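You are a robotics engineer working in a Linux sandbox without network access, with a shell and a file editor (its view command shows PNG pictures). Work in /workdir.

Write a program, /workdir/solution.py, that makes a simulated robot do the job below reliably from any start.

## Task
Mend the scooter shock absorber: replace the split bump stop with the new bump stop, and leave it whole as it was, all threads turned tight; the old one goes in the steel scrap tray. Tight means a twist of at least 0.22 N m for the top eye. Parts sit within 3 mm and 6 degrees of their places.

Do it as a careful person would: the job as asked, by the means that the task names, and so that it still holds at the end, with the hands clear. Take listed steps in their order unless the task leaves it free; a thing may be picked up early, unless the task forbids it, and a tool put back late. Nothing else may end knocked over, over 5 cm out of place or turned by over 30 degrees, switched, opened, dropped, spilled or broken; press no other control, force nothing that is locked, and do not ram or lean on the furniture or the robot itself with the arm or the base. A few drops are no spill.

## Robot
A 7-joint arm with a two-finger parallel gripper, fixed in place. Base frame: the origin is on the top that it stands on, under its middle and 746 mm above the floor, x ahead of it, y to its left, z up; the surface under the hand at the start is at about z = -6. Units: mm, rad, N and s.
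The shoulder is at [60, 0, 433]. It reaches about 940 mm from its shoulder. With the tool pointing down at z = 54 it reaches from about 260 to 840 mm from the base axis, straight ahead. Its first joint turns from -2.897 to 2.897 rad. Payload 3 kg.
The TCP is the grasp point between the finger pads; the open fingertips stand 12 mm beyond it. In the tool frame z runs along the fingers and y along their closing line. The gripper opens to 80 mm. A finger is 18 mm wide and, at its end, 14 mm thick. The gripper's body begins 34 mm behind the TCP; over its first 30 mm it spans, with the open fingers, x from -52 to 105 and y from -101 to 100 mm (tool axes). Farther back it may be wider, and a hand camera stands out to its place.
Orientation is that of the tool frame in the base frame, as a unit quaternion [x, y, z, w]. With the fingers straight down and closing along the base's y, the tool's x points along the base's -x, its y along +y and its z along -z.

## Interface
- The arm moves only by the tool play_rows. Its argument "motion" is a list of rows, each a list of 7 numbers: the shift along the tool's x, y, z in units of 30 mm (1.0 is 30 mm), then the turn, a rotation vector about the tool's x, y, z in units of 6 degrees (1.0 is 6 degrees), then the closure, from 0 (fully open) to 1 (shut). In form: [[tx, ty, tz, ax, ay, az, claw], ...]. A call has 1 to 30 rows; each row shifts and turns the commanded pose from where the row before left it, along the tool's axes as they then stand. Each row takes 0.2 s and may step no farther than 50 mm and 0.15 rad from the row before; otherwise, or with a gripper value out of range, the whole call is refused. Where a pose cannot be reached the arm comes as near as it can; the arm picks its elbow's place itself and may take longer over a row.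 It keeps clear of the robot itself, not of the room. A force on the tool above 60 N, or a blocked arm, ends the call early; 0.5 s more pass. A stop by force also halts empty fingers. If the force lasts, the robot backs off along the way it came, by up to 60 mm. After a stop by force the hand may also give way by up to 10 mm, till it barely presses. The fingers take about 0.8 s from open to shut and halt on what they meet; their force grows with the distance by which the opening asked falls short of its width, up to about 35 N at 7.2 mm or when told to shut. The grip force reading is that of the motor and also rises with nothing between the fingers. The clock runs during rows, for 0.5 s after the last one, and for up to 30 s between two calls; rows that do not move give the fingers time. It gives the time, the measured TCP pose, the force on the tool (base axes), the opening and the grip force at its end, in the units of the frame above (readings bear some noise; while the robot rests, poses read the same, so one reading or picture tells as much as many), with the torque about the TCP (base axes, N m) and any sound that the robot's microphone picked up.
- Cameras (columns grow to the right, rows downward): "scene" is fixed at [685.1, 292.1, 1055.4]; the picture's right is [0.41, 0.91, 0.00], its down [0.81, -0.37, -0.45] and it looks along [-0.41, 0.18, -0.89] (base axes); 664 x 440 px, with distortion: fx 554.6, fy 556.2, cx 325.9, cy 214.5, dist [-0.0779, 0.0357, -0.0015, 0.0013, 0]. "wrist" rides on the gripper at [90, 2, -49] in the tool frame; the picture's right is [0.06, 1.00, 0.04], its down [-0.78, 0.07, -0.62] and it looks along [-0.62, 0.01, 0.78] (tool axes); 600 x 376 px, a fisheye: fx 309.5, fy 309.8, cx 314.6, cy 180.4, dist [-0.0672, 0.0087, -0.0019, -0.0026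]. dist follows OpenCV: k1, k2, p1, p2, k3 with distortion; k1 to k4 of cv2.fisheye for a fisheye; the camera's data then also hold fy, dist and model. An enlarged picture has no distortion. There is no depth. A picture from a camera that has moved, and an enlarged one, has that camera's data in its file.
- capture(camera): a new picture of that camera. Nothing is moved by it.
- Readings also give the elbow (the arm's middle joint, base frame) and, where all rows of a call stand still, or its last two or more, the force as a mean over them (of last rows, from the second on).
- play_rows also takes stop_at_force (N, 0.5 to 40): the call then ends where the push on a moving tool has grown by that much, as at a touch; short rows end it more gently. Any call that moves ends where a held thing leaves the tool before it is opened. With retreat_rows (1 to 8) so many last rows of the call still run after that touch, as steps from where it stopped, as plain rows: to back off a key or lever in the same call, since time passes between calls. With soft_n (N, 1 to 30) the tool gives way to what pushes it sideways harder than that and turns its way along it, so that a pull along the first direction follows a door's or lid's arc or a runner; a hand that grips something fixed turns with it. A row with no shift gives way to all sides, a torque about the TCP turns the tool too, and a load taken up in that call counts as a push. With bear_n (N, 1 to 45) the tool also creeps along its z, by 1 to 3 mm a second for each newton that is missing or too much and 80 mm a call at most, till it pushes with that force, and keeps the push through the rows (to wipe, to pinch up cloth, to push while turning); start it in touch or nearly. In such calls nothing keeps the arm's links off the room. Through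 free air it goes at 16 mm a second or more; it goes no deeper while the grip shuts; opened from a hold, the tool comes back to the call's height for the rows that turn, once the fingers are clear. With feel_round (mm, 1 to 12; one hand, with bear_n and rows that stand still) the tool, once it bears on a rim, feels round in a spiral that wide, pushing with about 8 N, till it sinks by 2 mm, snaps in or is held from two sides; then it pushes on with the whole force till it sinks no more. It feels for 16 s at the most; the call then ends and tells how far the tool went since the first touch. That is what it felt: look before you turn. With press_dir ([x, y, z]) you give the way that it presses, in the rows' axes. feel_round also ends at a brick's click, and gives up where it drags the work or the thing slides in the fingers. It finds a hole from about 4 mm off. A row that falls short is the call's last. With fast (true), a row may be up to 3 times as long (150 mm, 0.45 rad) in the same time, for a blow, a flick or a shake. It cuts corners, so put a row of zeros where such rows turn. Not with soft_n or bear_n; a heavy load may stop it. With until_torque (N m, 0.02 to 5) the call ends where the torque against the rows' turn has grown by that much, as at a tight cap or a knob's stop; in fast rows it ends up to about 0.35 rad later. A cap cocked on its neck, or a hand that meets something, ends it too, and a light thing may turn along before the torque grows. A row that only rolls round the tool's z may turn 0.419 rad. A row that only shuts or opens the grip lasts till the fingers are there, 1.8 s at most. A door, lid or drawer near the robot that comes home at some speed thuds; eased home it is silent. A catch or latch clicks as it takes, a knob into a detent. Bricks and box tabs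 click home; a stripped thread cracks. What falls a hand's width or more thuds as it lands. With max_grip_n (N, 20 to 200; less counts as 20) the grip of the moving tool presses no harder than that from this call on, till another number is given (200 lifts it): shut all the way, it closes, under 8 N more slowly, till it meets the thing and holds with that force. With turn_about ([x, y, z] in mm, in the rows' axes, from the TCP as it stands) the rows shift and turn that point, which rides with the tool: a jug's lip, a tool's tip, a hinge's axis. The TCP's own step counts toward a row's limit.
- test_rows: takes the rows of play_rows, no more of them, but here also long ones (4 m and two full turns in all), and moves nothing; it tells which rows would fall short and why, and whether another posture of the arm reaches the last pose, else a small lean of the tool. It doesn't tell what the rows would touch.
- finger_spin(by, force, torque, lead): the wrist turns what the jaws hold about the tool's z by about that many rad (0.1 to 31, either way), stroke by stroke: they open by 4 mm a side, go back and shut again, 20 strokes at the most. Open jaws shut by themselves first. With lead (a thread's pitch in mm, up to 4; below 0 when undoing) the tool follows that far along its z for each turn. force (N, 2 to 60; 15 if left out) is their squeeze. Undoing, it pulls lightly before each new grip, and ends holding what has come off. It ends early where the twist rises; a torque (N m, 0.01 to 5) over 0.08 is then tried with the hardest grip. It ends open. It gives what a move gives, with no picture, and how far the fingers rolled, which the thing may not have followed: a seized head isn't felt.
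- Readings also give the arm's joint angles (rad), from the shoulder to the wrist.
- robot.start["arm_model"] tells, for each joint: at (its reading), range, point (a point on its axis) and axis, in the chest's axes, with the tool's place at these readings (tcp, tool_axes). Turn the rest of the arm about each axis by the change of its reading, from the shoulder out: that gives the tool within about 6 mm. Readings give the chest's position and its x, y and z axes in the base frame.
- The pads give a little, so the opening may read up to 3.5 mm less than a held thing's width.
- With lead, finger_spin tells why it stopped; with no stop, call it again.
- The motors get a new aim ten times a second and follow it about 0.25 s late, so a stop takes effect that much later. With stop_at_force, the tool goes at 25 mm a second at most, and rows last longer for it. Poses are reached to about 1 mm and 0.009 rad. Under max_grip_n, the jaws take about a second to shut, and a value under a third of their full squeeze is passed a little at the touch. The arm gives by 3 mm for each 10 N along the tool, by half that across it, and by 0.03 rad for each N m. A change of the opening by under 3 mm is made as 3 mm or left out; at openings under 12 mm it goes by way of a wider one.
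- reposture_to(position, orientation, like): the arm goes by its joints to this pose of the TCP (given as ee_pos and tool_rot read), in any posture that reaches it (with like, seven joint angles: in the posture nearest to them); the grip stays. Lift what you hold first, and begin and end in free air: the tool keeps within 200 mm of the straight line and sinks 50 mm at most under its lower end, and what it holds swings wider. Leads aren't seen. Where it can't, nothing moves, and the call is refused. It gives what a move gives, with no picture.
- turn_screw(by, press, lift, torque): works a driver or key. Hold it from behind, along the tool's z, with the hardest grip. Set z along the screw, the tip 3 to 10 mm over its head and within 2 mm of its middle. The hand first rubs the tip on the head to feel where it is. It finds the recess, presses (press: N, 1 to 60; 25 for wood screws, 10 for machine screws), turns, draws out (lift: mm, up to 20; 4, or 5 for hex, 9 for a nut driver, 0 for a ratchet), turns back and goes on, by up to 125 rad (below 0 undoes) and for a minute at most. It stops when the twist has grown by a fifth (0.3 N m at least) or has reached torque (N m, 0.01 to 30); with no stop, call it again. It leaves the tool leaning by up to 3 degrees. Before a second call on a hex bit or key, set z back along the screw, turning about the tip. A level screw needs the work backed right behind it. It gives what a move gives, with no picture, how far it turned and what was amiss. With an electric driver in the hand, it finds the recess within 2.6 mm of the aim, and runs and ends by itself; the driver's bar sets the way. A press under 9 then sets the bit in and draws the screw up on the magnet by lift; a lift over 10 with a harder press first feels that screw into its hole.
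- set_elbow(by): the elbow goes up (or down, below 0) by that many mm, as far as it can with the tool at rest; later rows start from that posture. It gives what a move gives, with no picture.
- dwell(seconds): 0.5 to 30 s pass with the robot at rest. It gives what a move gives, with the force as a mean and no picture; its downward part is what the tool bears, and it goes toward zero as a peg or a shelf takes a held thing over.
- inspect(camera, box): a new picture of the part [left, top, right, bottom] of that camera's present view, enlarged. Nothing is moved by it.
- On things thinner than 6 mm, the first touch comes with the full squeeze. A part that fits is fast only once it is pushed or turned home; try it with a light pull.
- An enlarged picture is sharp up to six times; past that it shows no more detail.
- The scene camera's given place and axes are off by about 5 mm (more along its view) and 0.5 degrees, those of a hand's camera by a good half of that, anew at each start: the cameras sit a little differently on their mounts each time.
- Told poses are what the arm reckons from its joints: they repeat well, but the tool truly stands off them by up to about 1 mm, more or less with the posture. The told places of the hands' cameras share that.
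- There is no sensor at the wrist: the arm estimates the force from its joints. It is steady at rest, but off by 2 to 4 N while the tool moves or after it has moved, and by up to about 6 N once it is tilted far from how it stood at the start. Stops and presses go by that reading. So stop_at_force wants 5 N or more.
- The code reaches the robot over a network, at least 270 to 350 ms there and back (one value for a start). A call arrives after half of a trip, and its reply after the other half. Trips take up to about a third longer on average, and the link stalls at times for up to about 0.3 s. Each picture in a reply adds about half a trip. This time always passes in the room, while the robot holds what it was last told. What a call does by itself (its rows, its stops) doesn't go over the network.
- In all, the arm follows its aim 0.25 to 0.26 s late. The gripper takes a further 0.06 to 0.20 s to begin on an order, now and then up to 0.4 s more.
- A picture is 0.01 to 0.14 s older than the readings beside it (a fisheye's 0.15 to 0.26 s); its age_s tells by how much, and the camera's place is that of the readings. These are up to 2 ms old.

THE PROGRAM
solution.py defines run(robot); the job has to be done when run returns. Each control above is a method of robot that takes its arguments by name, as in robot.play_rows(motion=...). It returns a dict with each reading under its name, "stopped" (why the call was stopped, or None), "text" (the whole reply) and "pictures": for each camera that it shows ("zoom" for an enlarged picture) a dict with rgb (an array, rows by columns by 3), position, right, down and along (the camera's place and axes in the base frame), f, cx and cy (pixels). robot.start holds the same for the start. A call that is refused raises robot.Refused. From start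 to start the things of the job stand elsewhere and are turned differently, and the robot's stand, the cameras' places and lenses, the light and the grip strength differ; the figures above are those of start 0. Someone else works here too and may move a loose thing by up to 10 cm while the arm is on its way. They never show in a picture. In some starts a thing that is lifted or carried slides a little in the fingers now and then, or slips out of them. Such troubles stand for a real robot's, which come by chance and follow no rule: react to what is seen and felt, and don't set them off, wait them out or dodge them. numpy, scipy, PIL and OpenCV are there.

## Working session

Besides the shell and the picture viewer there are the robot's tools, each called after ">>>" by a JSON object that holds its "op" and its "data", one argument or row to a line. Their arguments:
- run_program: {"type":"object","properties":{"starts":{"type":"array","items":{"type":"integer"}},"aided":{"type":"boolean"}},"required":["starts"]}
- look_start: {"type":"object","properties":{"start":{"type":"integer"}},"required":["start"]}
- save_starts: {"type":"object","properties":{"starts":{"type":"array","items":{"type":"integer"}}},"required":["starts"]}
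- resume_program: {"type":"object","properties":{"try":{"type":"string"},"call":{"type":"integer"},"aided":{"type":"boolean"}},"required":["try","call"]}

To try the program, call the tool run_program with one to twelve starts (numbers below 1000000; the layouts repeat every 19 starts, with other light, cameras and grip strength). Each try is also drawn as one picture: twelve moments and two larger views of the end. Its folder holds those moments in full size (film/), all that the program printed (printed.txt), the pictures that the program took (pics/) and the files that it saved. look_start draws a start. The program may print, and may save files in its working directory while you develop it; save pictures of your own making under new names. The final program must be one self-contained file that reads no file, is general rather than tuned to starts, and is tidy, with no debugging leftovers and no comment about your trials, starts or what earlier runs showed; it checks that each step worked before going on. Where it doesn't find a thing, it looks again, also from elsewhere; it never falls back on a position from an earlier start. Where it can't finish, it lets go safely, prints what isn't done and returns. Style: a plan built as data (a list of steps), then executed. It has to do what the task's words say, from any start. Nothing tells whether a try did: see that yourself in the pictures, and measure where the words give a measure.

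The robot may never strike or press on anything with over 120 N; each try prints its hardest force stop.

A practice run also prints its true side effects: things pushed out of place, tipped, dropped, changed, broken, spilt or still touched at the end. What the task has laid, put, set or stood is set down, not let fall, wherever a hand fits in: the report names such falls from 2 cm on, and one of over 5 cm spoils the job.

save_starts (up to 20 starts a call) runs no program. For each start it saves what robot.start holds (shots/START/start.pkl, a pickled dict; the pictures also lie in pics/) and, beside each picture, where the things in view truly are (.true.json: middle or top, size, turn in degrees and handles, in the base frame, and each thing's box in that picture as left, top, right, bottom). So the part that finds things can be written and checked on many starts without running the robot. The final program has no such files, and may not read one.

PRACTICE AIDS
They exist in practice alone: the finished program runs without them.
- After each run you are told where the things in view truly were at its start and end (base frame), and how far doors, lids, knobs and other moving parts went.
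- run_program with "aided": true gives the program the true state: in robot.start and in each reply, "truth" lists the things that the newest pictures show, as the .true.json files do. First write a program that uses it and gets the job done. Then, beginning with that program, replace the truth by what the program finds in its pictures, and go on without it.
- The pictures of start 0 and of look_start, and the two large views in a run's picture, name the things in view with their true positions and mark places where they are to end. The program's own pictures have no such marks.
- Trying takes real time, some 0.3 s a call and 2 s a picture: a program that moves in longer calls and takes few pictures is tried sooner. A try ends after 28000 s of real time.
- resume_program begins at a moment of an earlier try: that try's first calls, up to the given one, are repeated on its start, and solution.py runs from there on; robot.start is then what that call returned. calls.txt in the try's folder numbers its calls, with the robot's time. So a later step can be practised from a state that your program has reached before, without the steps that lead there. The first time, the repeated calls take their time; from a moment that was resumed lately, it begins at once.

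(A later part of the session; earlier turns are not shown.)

View /workdir/dev/a.png

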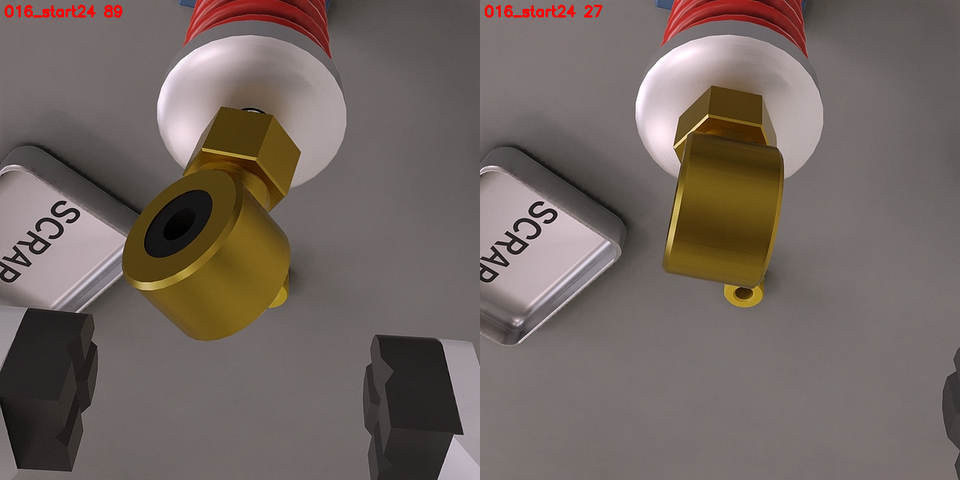

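```bash
cd /workdir && ls && cat src/arm.py && cat src/mechanic.py
```

```text
dev
pics
runs
shots
solution.py
src
start0
"""Replaces the split bump stop of a scooter shock absorber.

The absorber is surveyed with the wrist camera, taken apart down to the bump stop, and built up
again with the new stop. Things are found by fitting simple solids to the edges in the pictures.
PLAN, at the end, lists the steps. Lengths are in mm and angles in rad.
"""
import heapq
from contextlib import suppress
from copy import copy
from dataclasses import dataclass
from functools import cache, cached_property
from itertools import islice, product
from typing import NamedTuple

import cv2
import numpy as np
from scipy import ndimage
from scipy.spatial.transform import Rotation

AHEAD, LEFT, UP = np.eye(3)
FINGERTIP = 12.0
PALM = 37.4
FULL_OPENING = 80.0


class Failed(Exception):
    """A step did not work."""


class Slipped(Failed):
    """The held part has left the fingers."""


def unit(v):
    return v / (np.linalg.norm(v, axis=-1, keepdims=True) + 1e-12)


def turn(rotvec):
    return Rotation.from_rotvec(rotvec).as_matrix()


def rotvec(matrix):
    return Rotation.from_matrix(matrix).as_rotvec()


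def wrap(angle, middle=0.0, period=2 * np.pi):
    return (angle - middle + period / 2) % period - period / 2 + middle


def heading(angle):
    return np.stack([np.cos(angle), np.sin(angle), np.zeros_like(angle)], axis=-1)


def bearing(vector):
    return np.arctan2(vector[1], vector[0])


def at_height(point, z):
    return np.array([point[0], point[1], z], float)


def apart(one, other):
    """The level distance between points."""
    return np.linalg.norm((one - other)[..., :2], axis=-1)


def hand_rot(yaw, lean=0.0):
    """Fingers down with the camera on the side `yaw`; a lean lifts the camera over them."""
    return turn(UP * yaw) @ np.diag([1.0, -1.0, -1.0]) @ turn(LEFT * lean)


def hand_yaw(rot):
    return np.arctan2(rot[0, 1], -rot[1, 1])


def lean_for(upward):
    """The hand's lean at which a direction in the tool's axes points up."""
    return np.arctan2(upward[0], -upward[2])


class Arm:
    """Moves the hand to poses in the base frame and keeps track of the commanded pose."""

    MID_TWIST = 0.785
    STILL = (np.zeros(3), np.zeros(3))

    def __init__(self, robot):
        self.robot = robot
        self.reading = robot.start
        self.aim_pos, self.aim_rot = self.pos, self.rot
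        self.opening = FULL_OPENING
        self.holding = False
        self.shoulder = np.add(robot.start["arm_model"]["point"][0], robot.start["chest position"])

    @property
    def pos(self):
        return np.array(self.reading["ee_pos"], float)

    @property
    def rot(self):
        return Rotation.from_quat(self.reading["tool_rot"]).as_matrix()

    @property
    def joints(self):
        return list(self.reading["joint angles"])

    @property
    def width(self):
        return self.reading["width"]

    @property
    def torque(self):
        """The torque on the hand about the upright."""
        return self.reading["ft_torque"][2]

    def rest_yaw(self, point):
        """The yaw at which the camera is on the robot's side of the hand."""
        return bearing(point - self.shoulder) + np.pi

    def twist(self, point, yaw):
        """How far the wrist is turned from its rest, within the range of the last joint."""
        return wrap(yaw - self.rest_yaw(point), self.MID_TWIST)

    def rows(self, steps):
        claw = 1.0 - self.opening / FULL_OPENING
        return [np.r_[shift / 30.0, spin / np.radians(6.0), claw].tolist() for shift, spin in steps]

    def steps(self, poses, speed, spin, rest):
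        """Steps of (shift, turn) through (position, rotation) poses; long ones swing round the shoulder."""
        steps, pos, rot = [], self.aim_pos, self.aim_rot
        for goal in poses:
            ends = []
            for end_pos, end_rot in ((pos, rot), goal):
                yaw, lean, swing = hand_yaw(end_rot), lean_for(end_rot[2]), self.rest_yaw(end_pos)
                yaw = swing + self.twist(end_pos, yaw)
                swing *= apart(pos, goal[0]) > 250.0
                ends.append(np.r_[turn(-UP * swing) @ (end_pos - self.shoulder), swing,
                                  yaw, lean, rotvec(hand_rot(yaw, lean).T @ end_rot)])
            way = ends[1] - ends[0]
            length = np.linalg.norm([*way[:3], way[3] * max(np.linalg.norm(end[:2]) for end in ends)])
            count = int(np.ceil(max(length / speed, np.linalg.norm(way[4:]) / spin) - 1e-6))
            for state in np.linspace(*ends, count + 1)[1:]:
                next_pos = self.shoulder + turn(UP * state[3]) @ state[:3]
                next_rot = hand_rot(*state[4:6]) @ turn(state[6:])
                steps.append((rot.T @ (next_pos - pos), rotvec(rot.T @ next_rot)))
                pos, rot = next_pos, next_rot
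            steps += [self.STILL] * (rest if count else 0)
        return steps or [self.STILL]

    def play(self, steps, **options):
        """Plays steps; returns why they were stopped, or None."""
        for first in range(0, len(steps), 30):
            batch = steps[first:first + 30]
            self.reading = self.robot.play_rows(motion=self.rows(batch), **options)
            path = [(self.aim_pos, self.aim_rot)]
            for shift, spin in batch:
                pos, rot = path[-1]
                path += [(pos + rot @ shift * part, rot @ turn(spin * part)) for part in np.linspace(0.05, 1, 20)]
            stopped, text, pos, rot = self.reading["stopped"], self.reading["text"], self.pos, self.rot
            if "out of reach" in text:
                stopped = stopped or "out of reach"
            if "measured one" in text or "out of reach" in text or "bear_n" in options:
                self.aim_pos, self.aim_rot = pos, rot
            elif stopped:
                self.aim_pos, self.aim_rot = min(path, key=lambda pose: np.hypot(
                    np.linalg.norm(pose[0] - pos), 100 * np.linalg.norm(pose[1] - rot)))
            else:
                self.aim_pos, self.aim_rot = path[-1]
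            if self.holding and (self.width < 6.0 or "left the tool" in text):
                self.holding = False
                raise Slipped("the part slipped out of the fingers")
            if stopped:
                return stopped
        return None

    def move(self, *poses, speed=35.0, spin=0.14, rest=1, **options):
        return self.play(self.steps(poses, speed, spin, rest), **options)

    def reaches(self, *poses):
        ways = (self.steps(poses, 35.0 * coarse, 0.14 * coarse, 0) for coarse in np.arange(1.0, 9.0, 0.25))
        rows = self.rows(next(steps for steps in ways if len(steps) <= 30))
        return "every row is in reach" in self.robot.test_rows(motion=rows)["text"]

    def reposture(self, like):
        """Changes to the posture nearest to these joint angles, where the arm can."""
        with suppress(self.robot.Refused):
            self.reading = self.robot.reposture_to(position=self.aim_pos.tolist(), like=like,
                                                   orientation=Rotation.from_matrix(self.aim_rot).as_quat().tolist())

    def shift(self, by, **options):
        return self.move((self.aim_pos + by, self.aim_rot), **options)

    def sink(self, z, force, speed=3.0):
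        """Goes straight down to a height; tells whether something was touched on the way."""
        return bool(self.shift(UP * (z - self.pos[2]), speed=speed, stop_at_force=force))

    def close_in(self, pos, rot):
        """Comes down on a pose in short stages, making up for what the arm's friction leaves over."""
        shift, spin = np.zeros(3), np.zeros(3)
        for gap in (10.0, 5.0, 0.0):
            if self.move((pos + UP * gap + shift, turn(spin) @ rot), speed=5.0, stop_at_force=10):
                raise Failed("the hand met something on its way down")
            shift += pos + UP * gap - self.pos
            spin += rotvec(rot @ self.rot.T)

    def roll(self, angle, sink=0.0, spin=0.4, **options):
        """Turns about the fingers' axis, clockwise as seen from the wrist."""
        count = max(1, int(np.ceil(abs(angle) / spin)))
        return self.play([(UP * sink * (i == 0), UP * angle / count) for i in range(count)], **options)

    def jaws(self, *openings, **options):
        """Sets the jaws to one opening after the other."""
        self.holding, rows = False, []
        for opening in openings:
            self.opening = min(opening, FULL_OPENING)
            rows += self.rows([self.STILL])
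        self.reading = self.robot.play_rows(motion=rows, **options)
        if self.reading["stopped"]:
            self.aim_pos, self.aim_rot = self.pos, self.rot


LOOKOUT_Z = 400.0
LOOKOUT_LEAN = 0.5
LOOKOUTS = [(150.0, 0.0, 0.0), (-60.0, -100.0, 0.0), (0.0, 0.0, -1.5)]     # outward, aside, twist
MORE_LOOKOUTS = [(60.0, -260.0, -0.8), (60.0, 260.0, 0.8), (0.0, 0.0, 1.5), (-40.0, 0.0, 3.0)]
LEANS = (0.0, -0.2, -0.4, 0.25, 0.5, 0.7, 0.8, np.pi / 2)


class Option(NamedTuple):
    """A pose of the hand that would serve."""

    cost: float
    pos: np.ndarray
    rot: np.ndarray
    opening: float
    body: Body = None       # the part that it takes
    square: bool = True     # whether the part can be stood upright


class Mechanic:
    """The steps of the job. Each looks how things stand first, so that it can be repeated after a mishap."""

    def __init__(self, robot):
        self.robot, self.arm = robot, Arm(robot)
        self.first_view, self.first_pose = View(robot.start["pictures"]["wrist"]), (self.arm.pos, self.arm.rot)
        self.hand_solids = hand_solids((self.first_view.position - self.arm.pos) @ self.arm.rot)
        self.mount = np.zeros(6)
        self.bench = None
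        self.posture = None             # the joint angles at which the absorber was measured
        self.part = self.held = None    # the part in the fingers, and its body in the tool's axes
        self.loosened = False           # whether the eye has been turned yet
        self.free_run = 0.0             # how far the eye turns on its thread, at least, before it is tight
        self.chosen = self.first_pose   # the pose chosen last
        self.unlucky = []               # chosen poses at which a step failed

    # Looking

    def capture(self, camera="wrist"):
        return self.robot.capture(camera=camera)["pictures"][camera]

    def enlarge(self, point, radius):
        """An enlarged picture of what lies round a point, from the wrist camera."""
        view, (pos, rot) = self.first_view, self.first_pose
        point = pos + rot @ self.arm.rot.T @ (point - self.arm.pos)
        half = np.clip(radius * view.density(point), 45, view.size[1] // 2 - 1)
        middle = np.clip(view.project(point), half, view.size - half)
        box = np.r_[middle - half, middle + half].astype(int).tolist()
        return self.robot.inspect(camera="wrist", box=box)["pictures"]["zoom"]

    def view_of(self, body, margin):
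        radius = np.linalg.norm(body.hull - body.middle, axis=1).max() + margin
        return View(self.enlarge(body.middle, radius), self.mount)

    def hand(self, pos, rot, *openings):
        return Body(self.hand_solids + [solid for each in openings for solid in finger_solids(round(each))], pos, rot)

    def fingers(self):
        return Body(finger_solids(round(self.arm.width)), self.arm.pos, self.arm.rot)

    def load(self):
        return self.held.moved(self.arm.pos, self.arm.rot)

    def lookouts(self, middle, places=LOOKOUTS):
        """Takes the camera from one high place over the table to the next."""
        arm = self.arm
        yaw, distance = arm.rest_yaw(middle), apart(middle, arm.shoulder)
        for outward, aside, twist in places:
            distant = np.clip(distance + outward, 280.0, 580.0)
            pos = at_height(arm.shoulder - turn(UP * yaw) @ [distant, aside, 0.0], LOOKOUT_Z)
            above = at_height(arm.aim_pos, max(LOOKOUT_Z, arm.aim_pos[2]))
            lean = LOOKOUT_LEAN * (twist < 2.0)
            arm.move((above, hand_rot(hand_yaw(arm.aim_rot), lean)), (pos, hand_rot(yaw + twist, lean)), rest=2)
            if arm.reading["stopped"]:
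                raise Failed("the way to a lookout was blocked")
            yield self.capture()

    def find_on_table(self, thing, point):
        guesses = self.bench.rests(thing, point)
        view = self.view_of(guesses[0], 25.0)
        others = [self.fingers(), *self.bench.obstacles(but=thing)] + ([self.load()] if self.arm.holding else [])
        screens = [body for body in others if body.hides(guesses[0].hull, view.position, 20.0).any()]
        spread = [8.0, 8.0, 1.5 * (thing is not TRAY), 0.0, 0.0, 0.2, 0.03 * (thing is TRAY)]
        return recognise(view, thing, guesses, 20.0, spread, screens)

    def find_on_rod(self, part, upside_down):
        bench, seated = self.bench, self.bench.seated(part)
        rots = [turn(UP * yaw) for yaw in YAWS / 2] if part is EYE else [turn(LEFT * np.pi * upside_down)]
        lifts = np.arange(0.0, bench.tip[2] - seated.pos[2], 8.0 if part is EYE else 3.0)
        guesses = [seated.moved(UP * lift, rot, seated.middle) for lift in lifts for rot in rots]
        return recognise(self.view_of(seated.moved(UP * 8.0), 18.0), part, guesses, 4.0,
                         [0.5, 0.5, 4.0, 0.02, 0.02, 0.2], [bench.rod, self.fingers()])

    def find_in_hand(self):
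        """Measures how the part lies in the fingers, in which it may have tilted or slid down."""
        pos, rot, strain = self.arm.pos, self.arm.rot, np.ones(3)
        if self.part.soft:
            strain[1] = (self.arm.width + 0.5) / (self.part.width * self.bench.scale)
        expected = self.held.moved(pos, rot * strain)
        tilts, sags = np.array(list(product(np.arange(-8, 9) * 0.06, (0.0, 4.0, 8.0, 12.0, 16.0)))).T
        guesses = [expected.moved(-UP * sag, turn(rot[:, 1] * tilt), expected.place(UP * self.part.waist))
                   for tilt, sag in zip(tilts, sags)]
        body = recognise(self.view_of(expected, 14.0), self.part, guesses, 6.0 + 0.12 * self.part.height,
                         [3.0, 0.4, 3.0, 0.01, 0.15, 0.01], [self.fingers()], rot, 0.3 * np.abs(tilts) + 0.002 * sags)
        if body is not None:
            self.held = body.moved(-pos).moved(rot=(rot / strain).T)

    def take_stock(self, *wanted):
        """Looks over the table for missing things, and whether the others still lie where they were."""
        bench = self.bench
        unsure = {thing: body.middle for thing, body in bench.things.items() if not bench.on_rod(body)}
        unsure |= {thing: None for thing in wanted if thing not in bench.things}
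        for count, picture in enumerate(self.lookouts(bench.tip, LOOKOUTS + MORE_LOOKOUTS), 1):
            view = View(picture, self.mount)
            for thing, last in list(unsure.items()):
                for point in [last] * (last is not None) + list(bench.strangers(view, thing, self.fingers())[:3]):
                    body = self.find_on_table(thing, point) if view.shows(view.project(point), 10.0) else None
< truncated lines 346-486 >
...s(width + 5.0, width + 1.0)
        self.arm.jaws(0.0, max_grip_n=part.squeeze)
        if self.arm.width < 0.6 * width:
            raise Failed(f"the jaws missed the {part.name}")
        self.arm.holding = True

    def take(self, part):
        """Takes hold of a part just seen on the rod, or lying on the table; tells whether the grip is square."""
        arm, bench = self.arm, self.bench
        on_rod = bench.on_rod(bench.things[part])

        def plan():
            option = self.choose(self.grips(part, bench.things[part]), bench.obstacles(part, absorber=not on_rod))
            arm.opening = option.opening
            return option

        grip = plan() if on_rod else self.approach(part, plan)
        self.go(at_height(grip.pos, max(bench.tip[2] * on_rod, grip.body.top) + 24.0), grip.rot)
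        arm.close_in(grip.pos + UP * 4.0, grip.rot)
        arm.shift(-UP * 4.0, stop_at_force=10)
        self.shut_on(part)
        held = grip.body.moved(-arm.pos).moved(rot=arm.rot.T)
        self.part, self.held = part, held.moved(-LEFT * held.middle[1])
        return grip.square

    def lift(self):
        """Lifts the held part off the rod or the table."""
        arm, bench = self.arm, self.bench
        body = self.load()
        rise = max(bench.tip[2] + 8.0 - body.bottom, 0.0) if bench.on_rod(body) else 15.0
        bench.things.pop(self.part, None)
        top = arm.aim_pos + UP * rise
        if all(arm.move((top, arm.aim_rot), speed=5.0, stop_at_force=25) for _ in range(3)):
            raise Failed(f"the {self.part.name} does not come free")

    def pose_over(self, point, yaw, lean=None):
        """The hand's pose that stands the held part on a point; one held by its foot goes upside down."""
        if lean is None:
            lean = lean_for(self.held.axis)
            lean = lean if abs(lean) < 1.9 else wrap(lean + np.pi)
        rot = hand_rot(yaw, lean)
        body = self.held.moved(rot=rot)
        return point - at_height(body.pos if body.axis[2] > 0.99 else body.middle, body.bottom), rot

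    def set_down(self, pos, rot):
        """Lowers the held part until it touches, lets go and rises."""
        arm = self.arm
        self.go(pos + UP * 10.0, rot)
        if not arm.sink(pos[2] - 16.0, 5, speed=1.0):
            raise Failed(f"the {self.part.name} found nothing to stand on")
        self.let_go()

    def let_go(self):
        arm = self.arm
        body = self.bench.things[self.part] = self.load()
        arm.jaws(arm.width + 16.0)
        arm.move((at_height(arm.aim_pos, max(body.top + 24.0, arm.aim_pos[2])), arm.aim_rot), speed=10.0)

    def park(self, square=True):
        """Sets the held part down on a free spot of the table, upright where the grip allows it."""
        arm, bench = self.arm, self.bench
        leans = {True: None, False: np.clip(lean_for(arm.aim_rot[2]), -0.4, 0.8)}
        spots = islice(bench.parking_spots(arm.shoulder, 0.0 if square else 45.0), 5)
        place = self.choose([Option(0.3 * apart(spot, bench.tip) - 200.0 * upright,
                                    *self.pose_over(spot + UP * 4.0, yaw, leans[upright]),
                                    arm.width + 20.0, square=upright)
                             for spot, yaw, upright in product(spots, YAWS, {square, False})], bench.obstacles())
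        spot = at_height(self.held.moved(place.pos, place.rot).middle, bench.level)
        self.go(place.pos + UP * 25.0, place.rot)
        if square:
            self.find_in_hand()
        self.set_down(*self.pose_over(spot, hand_yaw(place.rot), leans[place.square]))
        self.check_table(self.part, place.rot)

    def put_on_rod(self):
        """Lowers the held part over the rod, to its seat or as far as the hand can follow it."""
        arm, bench, part = self.arm, self.bench, self.part
        seat = bench.seated(part).pos - UP * 2.0

        def lowest(yaw):
            pos, rot = self.pose_over(seat, yaw)
            while self.hand(pos, rot, FULL_OPENING).gap(bench.rod) < 2.5:
                pos = pos + UP * 0.5
            return pos, rot

        self.go_over_rod(bench.tip[2] + max(part.height, part.width) + 25.0)
        pos, rot = lowest(0.0)
        options = [Option(0.0, seat + spin @ (pos - seat), spin @ rot, arm.width + 16.0)
                   for spin in turn(np.outer(YAWS + arm.rest_yaw(seat), UP))]
        yaw = hand_yaw(self.choose(options, bench.obstacles(absorber=False)).rot)
        for _ in range(3):
            self.go(*self.pose_over(bench.tip + UP * 22.0, yaw))
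            self.find_in_hand()
            self.go(*self.pose_over(bench.tip + UP * 20.0, yaw))
            arm.close_in(*self.pose_over(bench.tip + UP * 3.0, yaw))
            end = lowest(yaw)[0][2]
            for _ in range(6):
                start = arm.pos[2]
                arm.sink(end, 8, speed=1.0 if part is EYE else 3.0)
                if arm.pos[2] < end + (11.0 if part is EYE else 5.5):
                    return
                if arm.pos[2] > start - 3.0:
                    arm.play([arm.STILL] * 3, bear_n=8, feel_round=3, press_dir=(-arm.aim_rot[2]).tolist())
        raise Failed(f"the {part.name} does not go onto the rod")

    # Screwing

    def wind(self, angle, spin=0.4, torque=None):
        """Turns the held eye, stroke by stroke, clockwise if the angle is positive, or until it bears a torque."""
        arm, tip, way, done = self.arm, self.bench.tip, np.sign(angle), 0.0
        while abs(angle) - done > 0.01:
            twist = arm.twist(tip, hand_yaw(arm.aim_rot))
            stroke = min(way * (twist - arm.MID_TWIST) + np.pi / 2, abs(angle) - done, 29.9 * spin)
            if stroke < 0.01:
                arm.jaws(2.3 * EYE.width * self.bench.scale)
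                arm.roll(-way * np.pi)
                self.shut_on(EYE)
                continue
            limit = {"until_torque": max(torque - arm.torque, 0.1)} if torque else {}
            if arm.roll(way * stroke, way * stroke * PITCH / (2 * np.pi), spin, **limit):
                return
            done += stroke

    def comes_off(self):
        """Pulls lightly on the eye; if it follows, it stays lifted."""
        z = self.arm.pos[2]
        pull = UP * (z + 4.5 - self.arm.aim_pos[2])
        self.arm.shift(pull, rest=2)
        if self.arm.pos[2] > z + 2.5:
            return True
        self.arm.shift(-pull)
        return False

    def unscrew(self, turned=0.3):
        """Undoes the held eye by an angle, and on until it comes off."""
        arm, self.loosened = self.arm, True
        self.wind(-0.3, spin=0.06)
        self.wind(0.3 - turned)
        while turned < 20 * np.pi:
            stroke = wrap(arm.MID_TWIST + np.pi / 2 - arm.twist(self.bench.tip, hand_yaw(arm.aim_rot)), 1.6, np.pi)
            self.wind(-stroke)
            if self.comes_off():
                self.free_run = self.free_run or turned
                return
            turned += stroke
        raise Failed("the top eye does not come off")

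    def screw_home(self):
        """Runs the held eye down its thread until it stalls and, at rest, bears well over the torque asked."""
        arm = self.arm
        gap = self.bench.things[EYE].pos[2] - self.bench.seated(EYE).pos[2]
        arm.shift(-UP)
        self.wind(np.clip((gap - 1.0) / PITCH * 2 * np.pi, 0.0, max(self.free_run - 1.2, 0.0)))
        for _ in range(5):
            self.wind(5 * np.pi, spin=0.05, torque=TIGHTENING_TORQUE)
            for _ in range(4):
                arm.roll(0.015)
                if arm.torque > TIGHTENING_TORQUE:
                    return
        raise Failed("the top eye does not get tight")

    # The steps

    def survey(self):
        """Finds the absorber, measures it and the camera's mount, and maps the table round it."""
        arm = self.arm
        middle = spot_absorber([View(picture) for picture in self.robot.start["pictures"].values()])
        if middle is None:
            ahead = arm.shoulder - heading(arm.rest_yaw(arm.pos)) * 400.0
            middle = spot_absorber([View(each) for picture in self.lookouts(ahead)
                                    for each in (picture, self.capture("scene"))])
        wide = [] if middle is None else list(self.lookouts(middle))
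        middle = spot_absorber([View(picture) for picture in wide]) if wide else None
        if middle is None:
            raise Failed("the shock absorber was not found")
        yaw, pictures, rough = arm.rest_yaw(middle), [], None
        for twist, z in ((-1.5, 350.0), (-1.5, 258.0), (0.0, 258.0), (1.55, 258.0), (3.1, 258.0), (1.55, 350.0)):
            arm.move((at_height(middle, z), hand_rot(yaw + twist)), rest=2)
            pictures.append(self.enlarge(at_height(middle, 130.0), 85.0))
            rough = rough or triangulate(
                [View(picture) for picture in wide + pictures],
                [Body(BASE_SOLIDS, middle, turn(UP * angle), size)
                 for angle in np.arange(0.0, np.pi, 0.06) for size in (0.9, 0.95, 1.0, 1.05, 1.1)],
                18.0, [Body([Solid(28.0, 45.0, 200.0)], middle)])
        base, eye, self.mount = measure_absorber(pictures, rough)

        crown = eye.place(UP * EYE.height)
        arm.opening = 0.0
        arm.move((crown + UP * (FINGERTIP + 16.0), hand_rot(wrap(bearing(eye.rot[:, 0]), yaw, np.pi))), speed=20.0)
        if not arm.sink(crown[2] + FINGERTIP - 14.0, 5, speed=1.1):
            raise Failed("the top of the absorber was not felt")
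        error, self.posture = UP * (arm.pos[2] - FINGERTIP - crown[2]), arm.joints
        arm.shift(UP * 15.0)
        arm.opening = FULL_OPENING
        self.mount[:3] += error @ View(pictures[0]).axes
        self.bench = Bench(base.moved(error), eye.moved(error), [View(picture, self.mount) for picture in wide])

    def find_spares(self):
        self.take_stock(TRAY, NEW_STOP)

    def locate(self, part):
        """Makes sure where a part is; tells whether that is on the rod."""
        bench = self.bench
        if part not in bench.things or bench.on_rod(bench.things[part]):
            if self.check_rod(part):
                return True
            self.take_stock(part)
        return False

    def remove(self, part):
        on_rod = self.locate(part)
        if on_rod or self.bench.in_tray(part):
            square = self.take(part)
            if on_rod and part is EYE:
                if self.loosened:   # where it fell back onto its thread, it binds until it is started
                    self.wind(np.pi, spin=0.1, torque=TIGHTENING_TORQUE)
                self.unscrew()
            self.lift()
            self.park(square)

    def scrap(self, part):
        arm, bench = self.arm, self.bench
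        if not self.locate(part) and bench.in_tray(part):
            return
        self.take(part)
        self.lift()

        def into_tray():
            tray = bench.things[TRAY]
            options = [Option(30.0 * lean + 0.3 * abs(along),
                              *self.pose_over(tray.place([along, 0.0, 6.0]), yaw, lean), arm.width + 16.0)
                       for along, lean, yaw in product((0.0, -25.0, 25.0), (0.0, 0.3, 0.6), YAWS[::2])]
            return self.choose(options, bench.obstacles(but=TRAY))

        place = self.approach(TRAY, into_tray)
        self.set_down(place.pos, place.rot)
        self.check_table(part, place.rot)
        if not bench.in_tray(part):
            raise Failed(f"the {part.name} is not in the tray")

    def fit(self, part):
        for _ in range(4):
            if self.locate(part) and (part is EYE or self.bench.is_seated(part)):
                return
            square = self.take(part)
            self.lift()
            if square:
                self.put_on_rod()
                self.let_go()
            else:
                self.park(square)
        raise Failed(f"the {part.name} does not sit in its place")

    def tighten(self, part):
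        """Screws the eye tight. Where it ends out of line with the lower mount, its thread is started anew."""
        arm, bench = self.arm, self.bench
        for tries_left in (3, 2, 1, 0):
            self.fit(part)
            started_at = bearing(bench.things[part].rot[:, 0])
            self.take(part)
            self.screw_home()
            self.let_go()
            if not self.check_rod(part) or not bench.is_seated(part):
                raise Failed("the top eye is not screwed home")
            askew = wrap(bearing(bench.things[part].rot[:, 0]) - bearing(bench.base.rot[:, 0]), 0.0, np.pi)
            if abs(askew) < 0.07 or not tries_left:
                return
            self.take(part)
            self.unscrew(max(self.free_run, 0.3))
            arm.move((arm.aim_pos, hand_rot(wrap(started_at - askew, hand_yaw(arm.aim_rot) - 1.0, np.pi))))
            arm.sink(arm.pos[2] - 10.0, 6, speed=2.0)
            self.let_go()

    def withdraw(self):
        self.arm.shift(UP * 100.0)

    def recover(self):
        """Puts down what the fingers hold and takes the open hand clear."""
        arm = self.arm
        self.unlucky.append(self.chosen)
        with suppress(Failed, self.robot.Refused):
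            if arm.holding and self.part not in self.bench.things:
                self.lift()
                self.park()
        with suppress(Failed):
            if arm.holding:
                arm.sink(self.bench.level, 6, speed=4.0)
                self.let_go()
        arm.jaws(max(arm.width, 45.0))
        arm.move((at_height(arm.aim_pos, max(arm.aim_pos[2], 270.0)), arm.aim_rot), speed=20.0)


PLAN = [
    ("survey the absorber and the table", Mechanic.survey),
    ("find the scrap tray and the new bump stop", Mechanic.find_spares),
    ("unscrew the top eye", Mechanic.remove, EYE),
    ("take off the top plate", Mechanic.remove, PLATE),
    ("take off the coil spring", Mechanic.remove, SPRING),
    ("take off the dust sleeve", Mechanic.remove, SLEEVE),
    ("take off the stop ring", Mechanic.remove, RING),
    ("put the split bump stop in the scrap tray", Mechanic.scrap, OLD_STOP),
    ("fit the new bump stop", Mechanic.fit, NEW_STOP),
    ("fit the stop ring", Mechanic.fit, RING),
    ("fit the dust sleeve", Mechanic.fit, SLEEVE),
    ("fit the coil spring", Mechanic.fit, SPRING),
    ("fit the top plate", Mechanic.fit, PLATE),
    ("screw the top eye on tight", Mechanic.tighten, EYE),
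    ("take the hand clear", Mechanic.withdraw),
]
ATTEMPTS = 6


def run(robot):
    mechanic = Mechanic(robot)
    for done, (title, step, *parts) in enumerate(PLAN):
        for _ in range(ATTEMPTS):
            try:
                step(mechanic, *parts)
                break
            except (Failed, robot.Refused) as trouble:
                print(f"{title}: {trouble}")
                mechanic.recover()
        else:
            print("Not done:", "; ".join(title for title, *_ in PLAN[done:]))
            return
    print("The shock absorber is mended.")
```

```bash
cd /workdir && sed -n 100,262p src/mechanic.py
```

```text
        tilts, sags = np.array(list(product(np.arange(-8, 9) * 0.06, (0.0, 4.0, 8.0, 12.0, 16.0)))).T
        guesses = [expected.moved(-UP * sag, turn(rot[:, 1] * tilt), expected.place(UP * self.part.waist))
                   for tilt, sag in zip(tilts, sags)]
        body = recognise(self.view_of(expected, 14.0), self.part, guesses, 6.0 + 0.12 * self.part.height,
                         [3.0, 0.4, 3.0, 0.01, 0.15, 0.01], [self.fingers()], rot, 0.3 * np.abs(tilts) + 0.002 * sags)
        if body is not None:
            self.held = body.moved(-pos).moved(rot=(rot / strain).T)

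    def take_stock(self, *wanted):
        """Looks over the table for missing things, and whether the others still lie where they were."""
        bench = self.bench
        unsure = {thing: body.middle for thing, body in bench.things.items() if not bench.on_rod(body)}
        unsure |= {thing: None for thing in wanted if thing not in bench.things}
        for count, picture in enumerate(self.lookouts(bench.tip, LOOKOUTS + MORE_LOOKOUTS), 1):
            view = View(picture, self.mount)
            for thing, last in list(unsure.items()):
                for point in [last] * (last is not None) + list(bench.strangers(view, thing, self.fingers())[:3]):
                    body = self.find_on_table(thing, point) if view.shows(view.project(point), 10.0) else None
                    if body is not None:
                        bench.things[thing] = body
                        del unsure[thing]
                        break
            missing = [thing.name for thing in wanted if thing not in bench.things]
            if not missing and (not unsure or count >= len(LOOKOUTS)):
                return
        raise Failed(f"the {missing[0]} was not found")

    def check_rod(self, part):
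        """Looks whether, and how, a part sits on the rod."""
        bench = self.bench
        last = bench.things.pop(part, bench.seated(part))
        self.go_over_rod(max(bench.tip[2] + 10.0, bench.seated(part).top) + 32.0)
        body = self.find_on_rod(part, last.axis[2] < 0.0 and not part.reversible)
        if body is not None:
            bench.things[part] = body.moved(UP * max(0.0, bench.seated(part).bottom - body.bottom))
        return body is not None

    def check_table(self, thing, rot):
        """Looks from close above whether a thing lies where it should, and notes how it lies."""
        expected = self.bench.things[thing]
        height = (70.0 if thing is TRAY else 45.0) - 100.0 * min(lean_for(rot[2]), 0.0)
        self.go(at_height(expected.middle, expected.top + height), rot)
        body = self.find_on_table(thing, expected.middle)
        if body is None:
            del self.bench.things[thing]
            self.unlucky.append(self.chosen)
            self.take_stock(thing)
            return False
        self.bench.things[thing] = body
        return np.linalg.norm(body.middle - expected.middle) < 8.0 * thing.slack

    # Moving

    def route(self, pos, rot):
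        """A way to a pose: up, across with the fingers down and clear of all that stands, and down."""
        start, start_rot = self.arm.aim_pos, self.arm.aim_rot
        if apart(start, pos) < 25.0 and np.linalg.norm(rotvec(rot @ start_rot.T)) < 0.35:
            return [(at_height(pos if pos[2] < start[2] else start, max(pos[2], start[2])), rot), (pos, rot)]
        rots = [start_rot, hand_rot(hand_yaw(start_rot)), hand_rot(hand_yaw(rot)), rot]
        load = [self.hand(np.zeros(3), np.eye(3), 0.0)] + [self.held] * self.arm.holding
        hang = -min(body.moved(rot=each).bottom for body in load for each in rots)
        z = max(self.bench.summit() + hang + 25.0, pos[2])
        ends = [at_height(start, max(z, start[2]))] * 2 + [at_height(pos, z)] * 2
        return [*zip(ends, rots), (pos, rot)]

    def go(self, pos, rot):
        stopped = self.arm.move(*self.route(pos, rot), speed=18.0 if self.arm.holding else 35.0, rest=2)
        if stopped:
            raise Failed(f"the hand was held up on its way: {stopped}")

    def go_over_rod(self, z):
        """Goes over the rod in about the posture of the survey, since the arm's errors change with its posture."""
        arm, tip = self.arm, self.bench.tip
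        rot = hand_rot(arm.rest_yaw(tip))
        self.go(at_height(tip, z), rot)
        if abs(arm.joints[2] - self.posture[2]) > 0.8:
            self.go(at_height(tip, LOOKOUT_Z), rot)
            arm.reposture(self.posture)
            self.go(at_height(tip, z), rot)

    def choose(self, options, obstacles):
        """The cheapest of the options that the hand has room and reach for."""
        arm, bench, queue, tests_left = self.arm, self.bench, [], 60
        now = arm.twist(arm.aim_pos, hand_yaw(arm.aim_rot))
        for i, (cost, pos, rot, *_) in enumerate(options):
            twist = arm.twist(pos, hand_yaw(rot))
            outward = -rot[:, 2] @ heading(arm.rest_yaw(pos))
            cost += 100.0 * max(0.0, outward - apart(pos, arm.shoulder) / 900.0)
            cost += 60.0 * sum(apart(pos, at) < 50.0 and np.sum(rot * way) > 2.85 for at, way in self.unlucky)
            if abs(twist - arm.MID_TWIST) < 2.7:
                heapq.heappush(queue, (cost + 2.0 * abs(twist) + abs(twist - now), i, False))
        while queue and tests_left:
            cost, i, has_room = heapq.heappop(queue)
            _, pos, rot, opening, *_ = options[i]
            if has_room:
                if arm.reaches(*self.route(pos, rot)):
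                    self.chosen = pos, rot
                    return options[i]
                tests_left -= 1
                continue
            hand = self.hand(pos, rot, opening, opening - 16.0)
            if hand.bottom > bench.level + 1.0 and hand.gap(bench.rod) > 1.0:
                room = min(hand.gap(body) for body in obstacles)
                if room > -3.0:
                    heapq.heappush(queue, (cost + max(0.0, 14.0 - room) ** 2 / 4 - 40.0 * min(room, 0.0), i, True))
        raise Failed("the hand has no room or no reach there")

    def approach(self, thing, plan):
        """Goes over a thing on the table, planning anew until it is seen to lie where it was; returns the plan."""
        if thing not in self.bench.things:
            self.take_stock(thing)
        for _ in range(5):
            if self.check_table(thing, plan().rot):
                return plan()
        raise Failed(f"the {thing.name} does not stay where it is")

    # Handling

    def grips(self, part, body):
        """The ways to take a part with the jaws closing level; they close askew only where nothing else fits."""
        bench, options = self.bench, []
        on_rod, standing = bench.on_rod(body), abs(body.axis[2]) > 0.75
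        all_round = standing and part is not EYE
        along = self.arm.rest_yaw(body.pos) if all_round else bearing(body.rot[:, 0] if standing else body.axis)
        ends = [body]
        if part.reversible and not standing:
            ends.append(body.moved(rot=turn(body.rot[:, 1] * np.pi), about=body.place(UP * part.height / 2)))
        floor = max(body.bottom, bench.level) if body.axis[2] > 0.75 else bench.level
        height, waist = part.height * bench.scale, part.waist * bench.scale
        highest = height - waist + FINGERTIP - min(0.45 * height, 9.0)
        under_palm = bench.tip[2] + 4.0 - PALM - bench.seated(part).pos[2] - waist
        for end, offset, lean in product(ends, YAWS, LEANS):
            square = all_round or abs(np.sin(offset)) < 0.1
            if (on_rod and part is EYE and (lean or not square)) or not (square or end is body):
                continue
            rot = hand_rot(along + offset, lean)
            righted = lean_for(end.axis @ rot)
            if square:
                pos, span = end.place(UP * part.waist), np.ptp(body.hull @ rot[:, 1])
                cost = 25.0 * min(abs(righted), 1.9) ** 2 + 100.0 * (abs(righted) > 1.9) + 40.0 * (righted < -1.2)
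                cost += 25.0 * (part is EYE and righted > 0.6)
            else:
                local = (body.hull - body.middle) @ hand_rot(along + offset)
                between = local[np.abs(local[:, 0]) < 12.0, 1]
                pos, span = body.middle + rot[:, 1] * (between.min() + between.max()) / 2, np.ptp(between)
                cost = 130.0 + 60.0 * np.sin(2 * offset) ** 2
            rise = max(0.0, floor + 2.0 + FINGERTIP * np.cos(lean) + 9.0 * abs(np.sin(lean)) - pos[2])
            if square and abs(righted) < 0.6:
                rise = max(rise, min(under_palm, highest))
            options += [Option(cost + 25.0 * lean ** 2 - spare + 8.0 * higher, pos + UP * (rise + higher), rot,
                               min(span + spare, FULL_OPENING), end, square)
                        for spare, higher in product((20.0, 7.0), (0.0, 4.5)) if span < FULL_OPENING - 3.0]
        return options

    def shut_on(self, part):
        """Shuts the jaws; on the fixed eye they close in stages, so as not to strike it."""
        width = part.width * self.bench.scale
        if part is EYE and self.bench.on_rod(self.bench.things[EYE]):
            self.arm.jaws(width + 5.0, width + 1.0)
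        self.arm.jaws(0.0, max_grip_n=part.squeeze)
        if self.arm.width < 0.6 * width:
            raise Failed(f"the jaws missed the {part.name}")
        self.arm.holding = True
```

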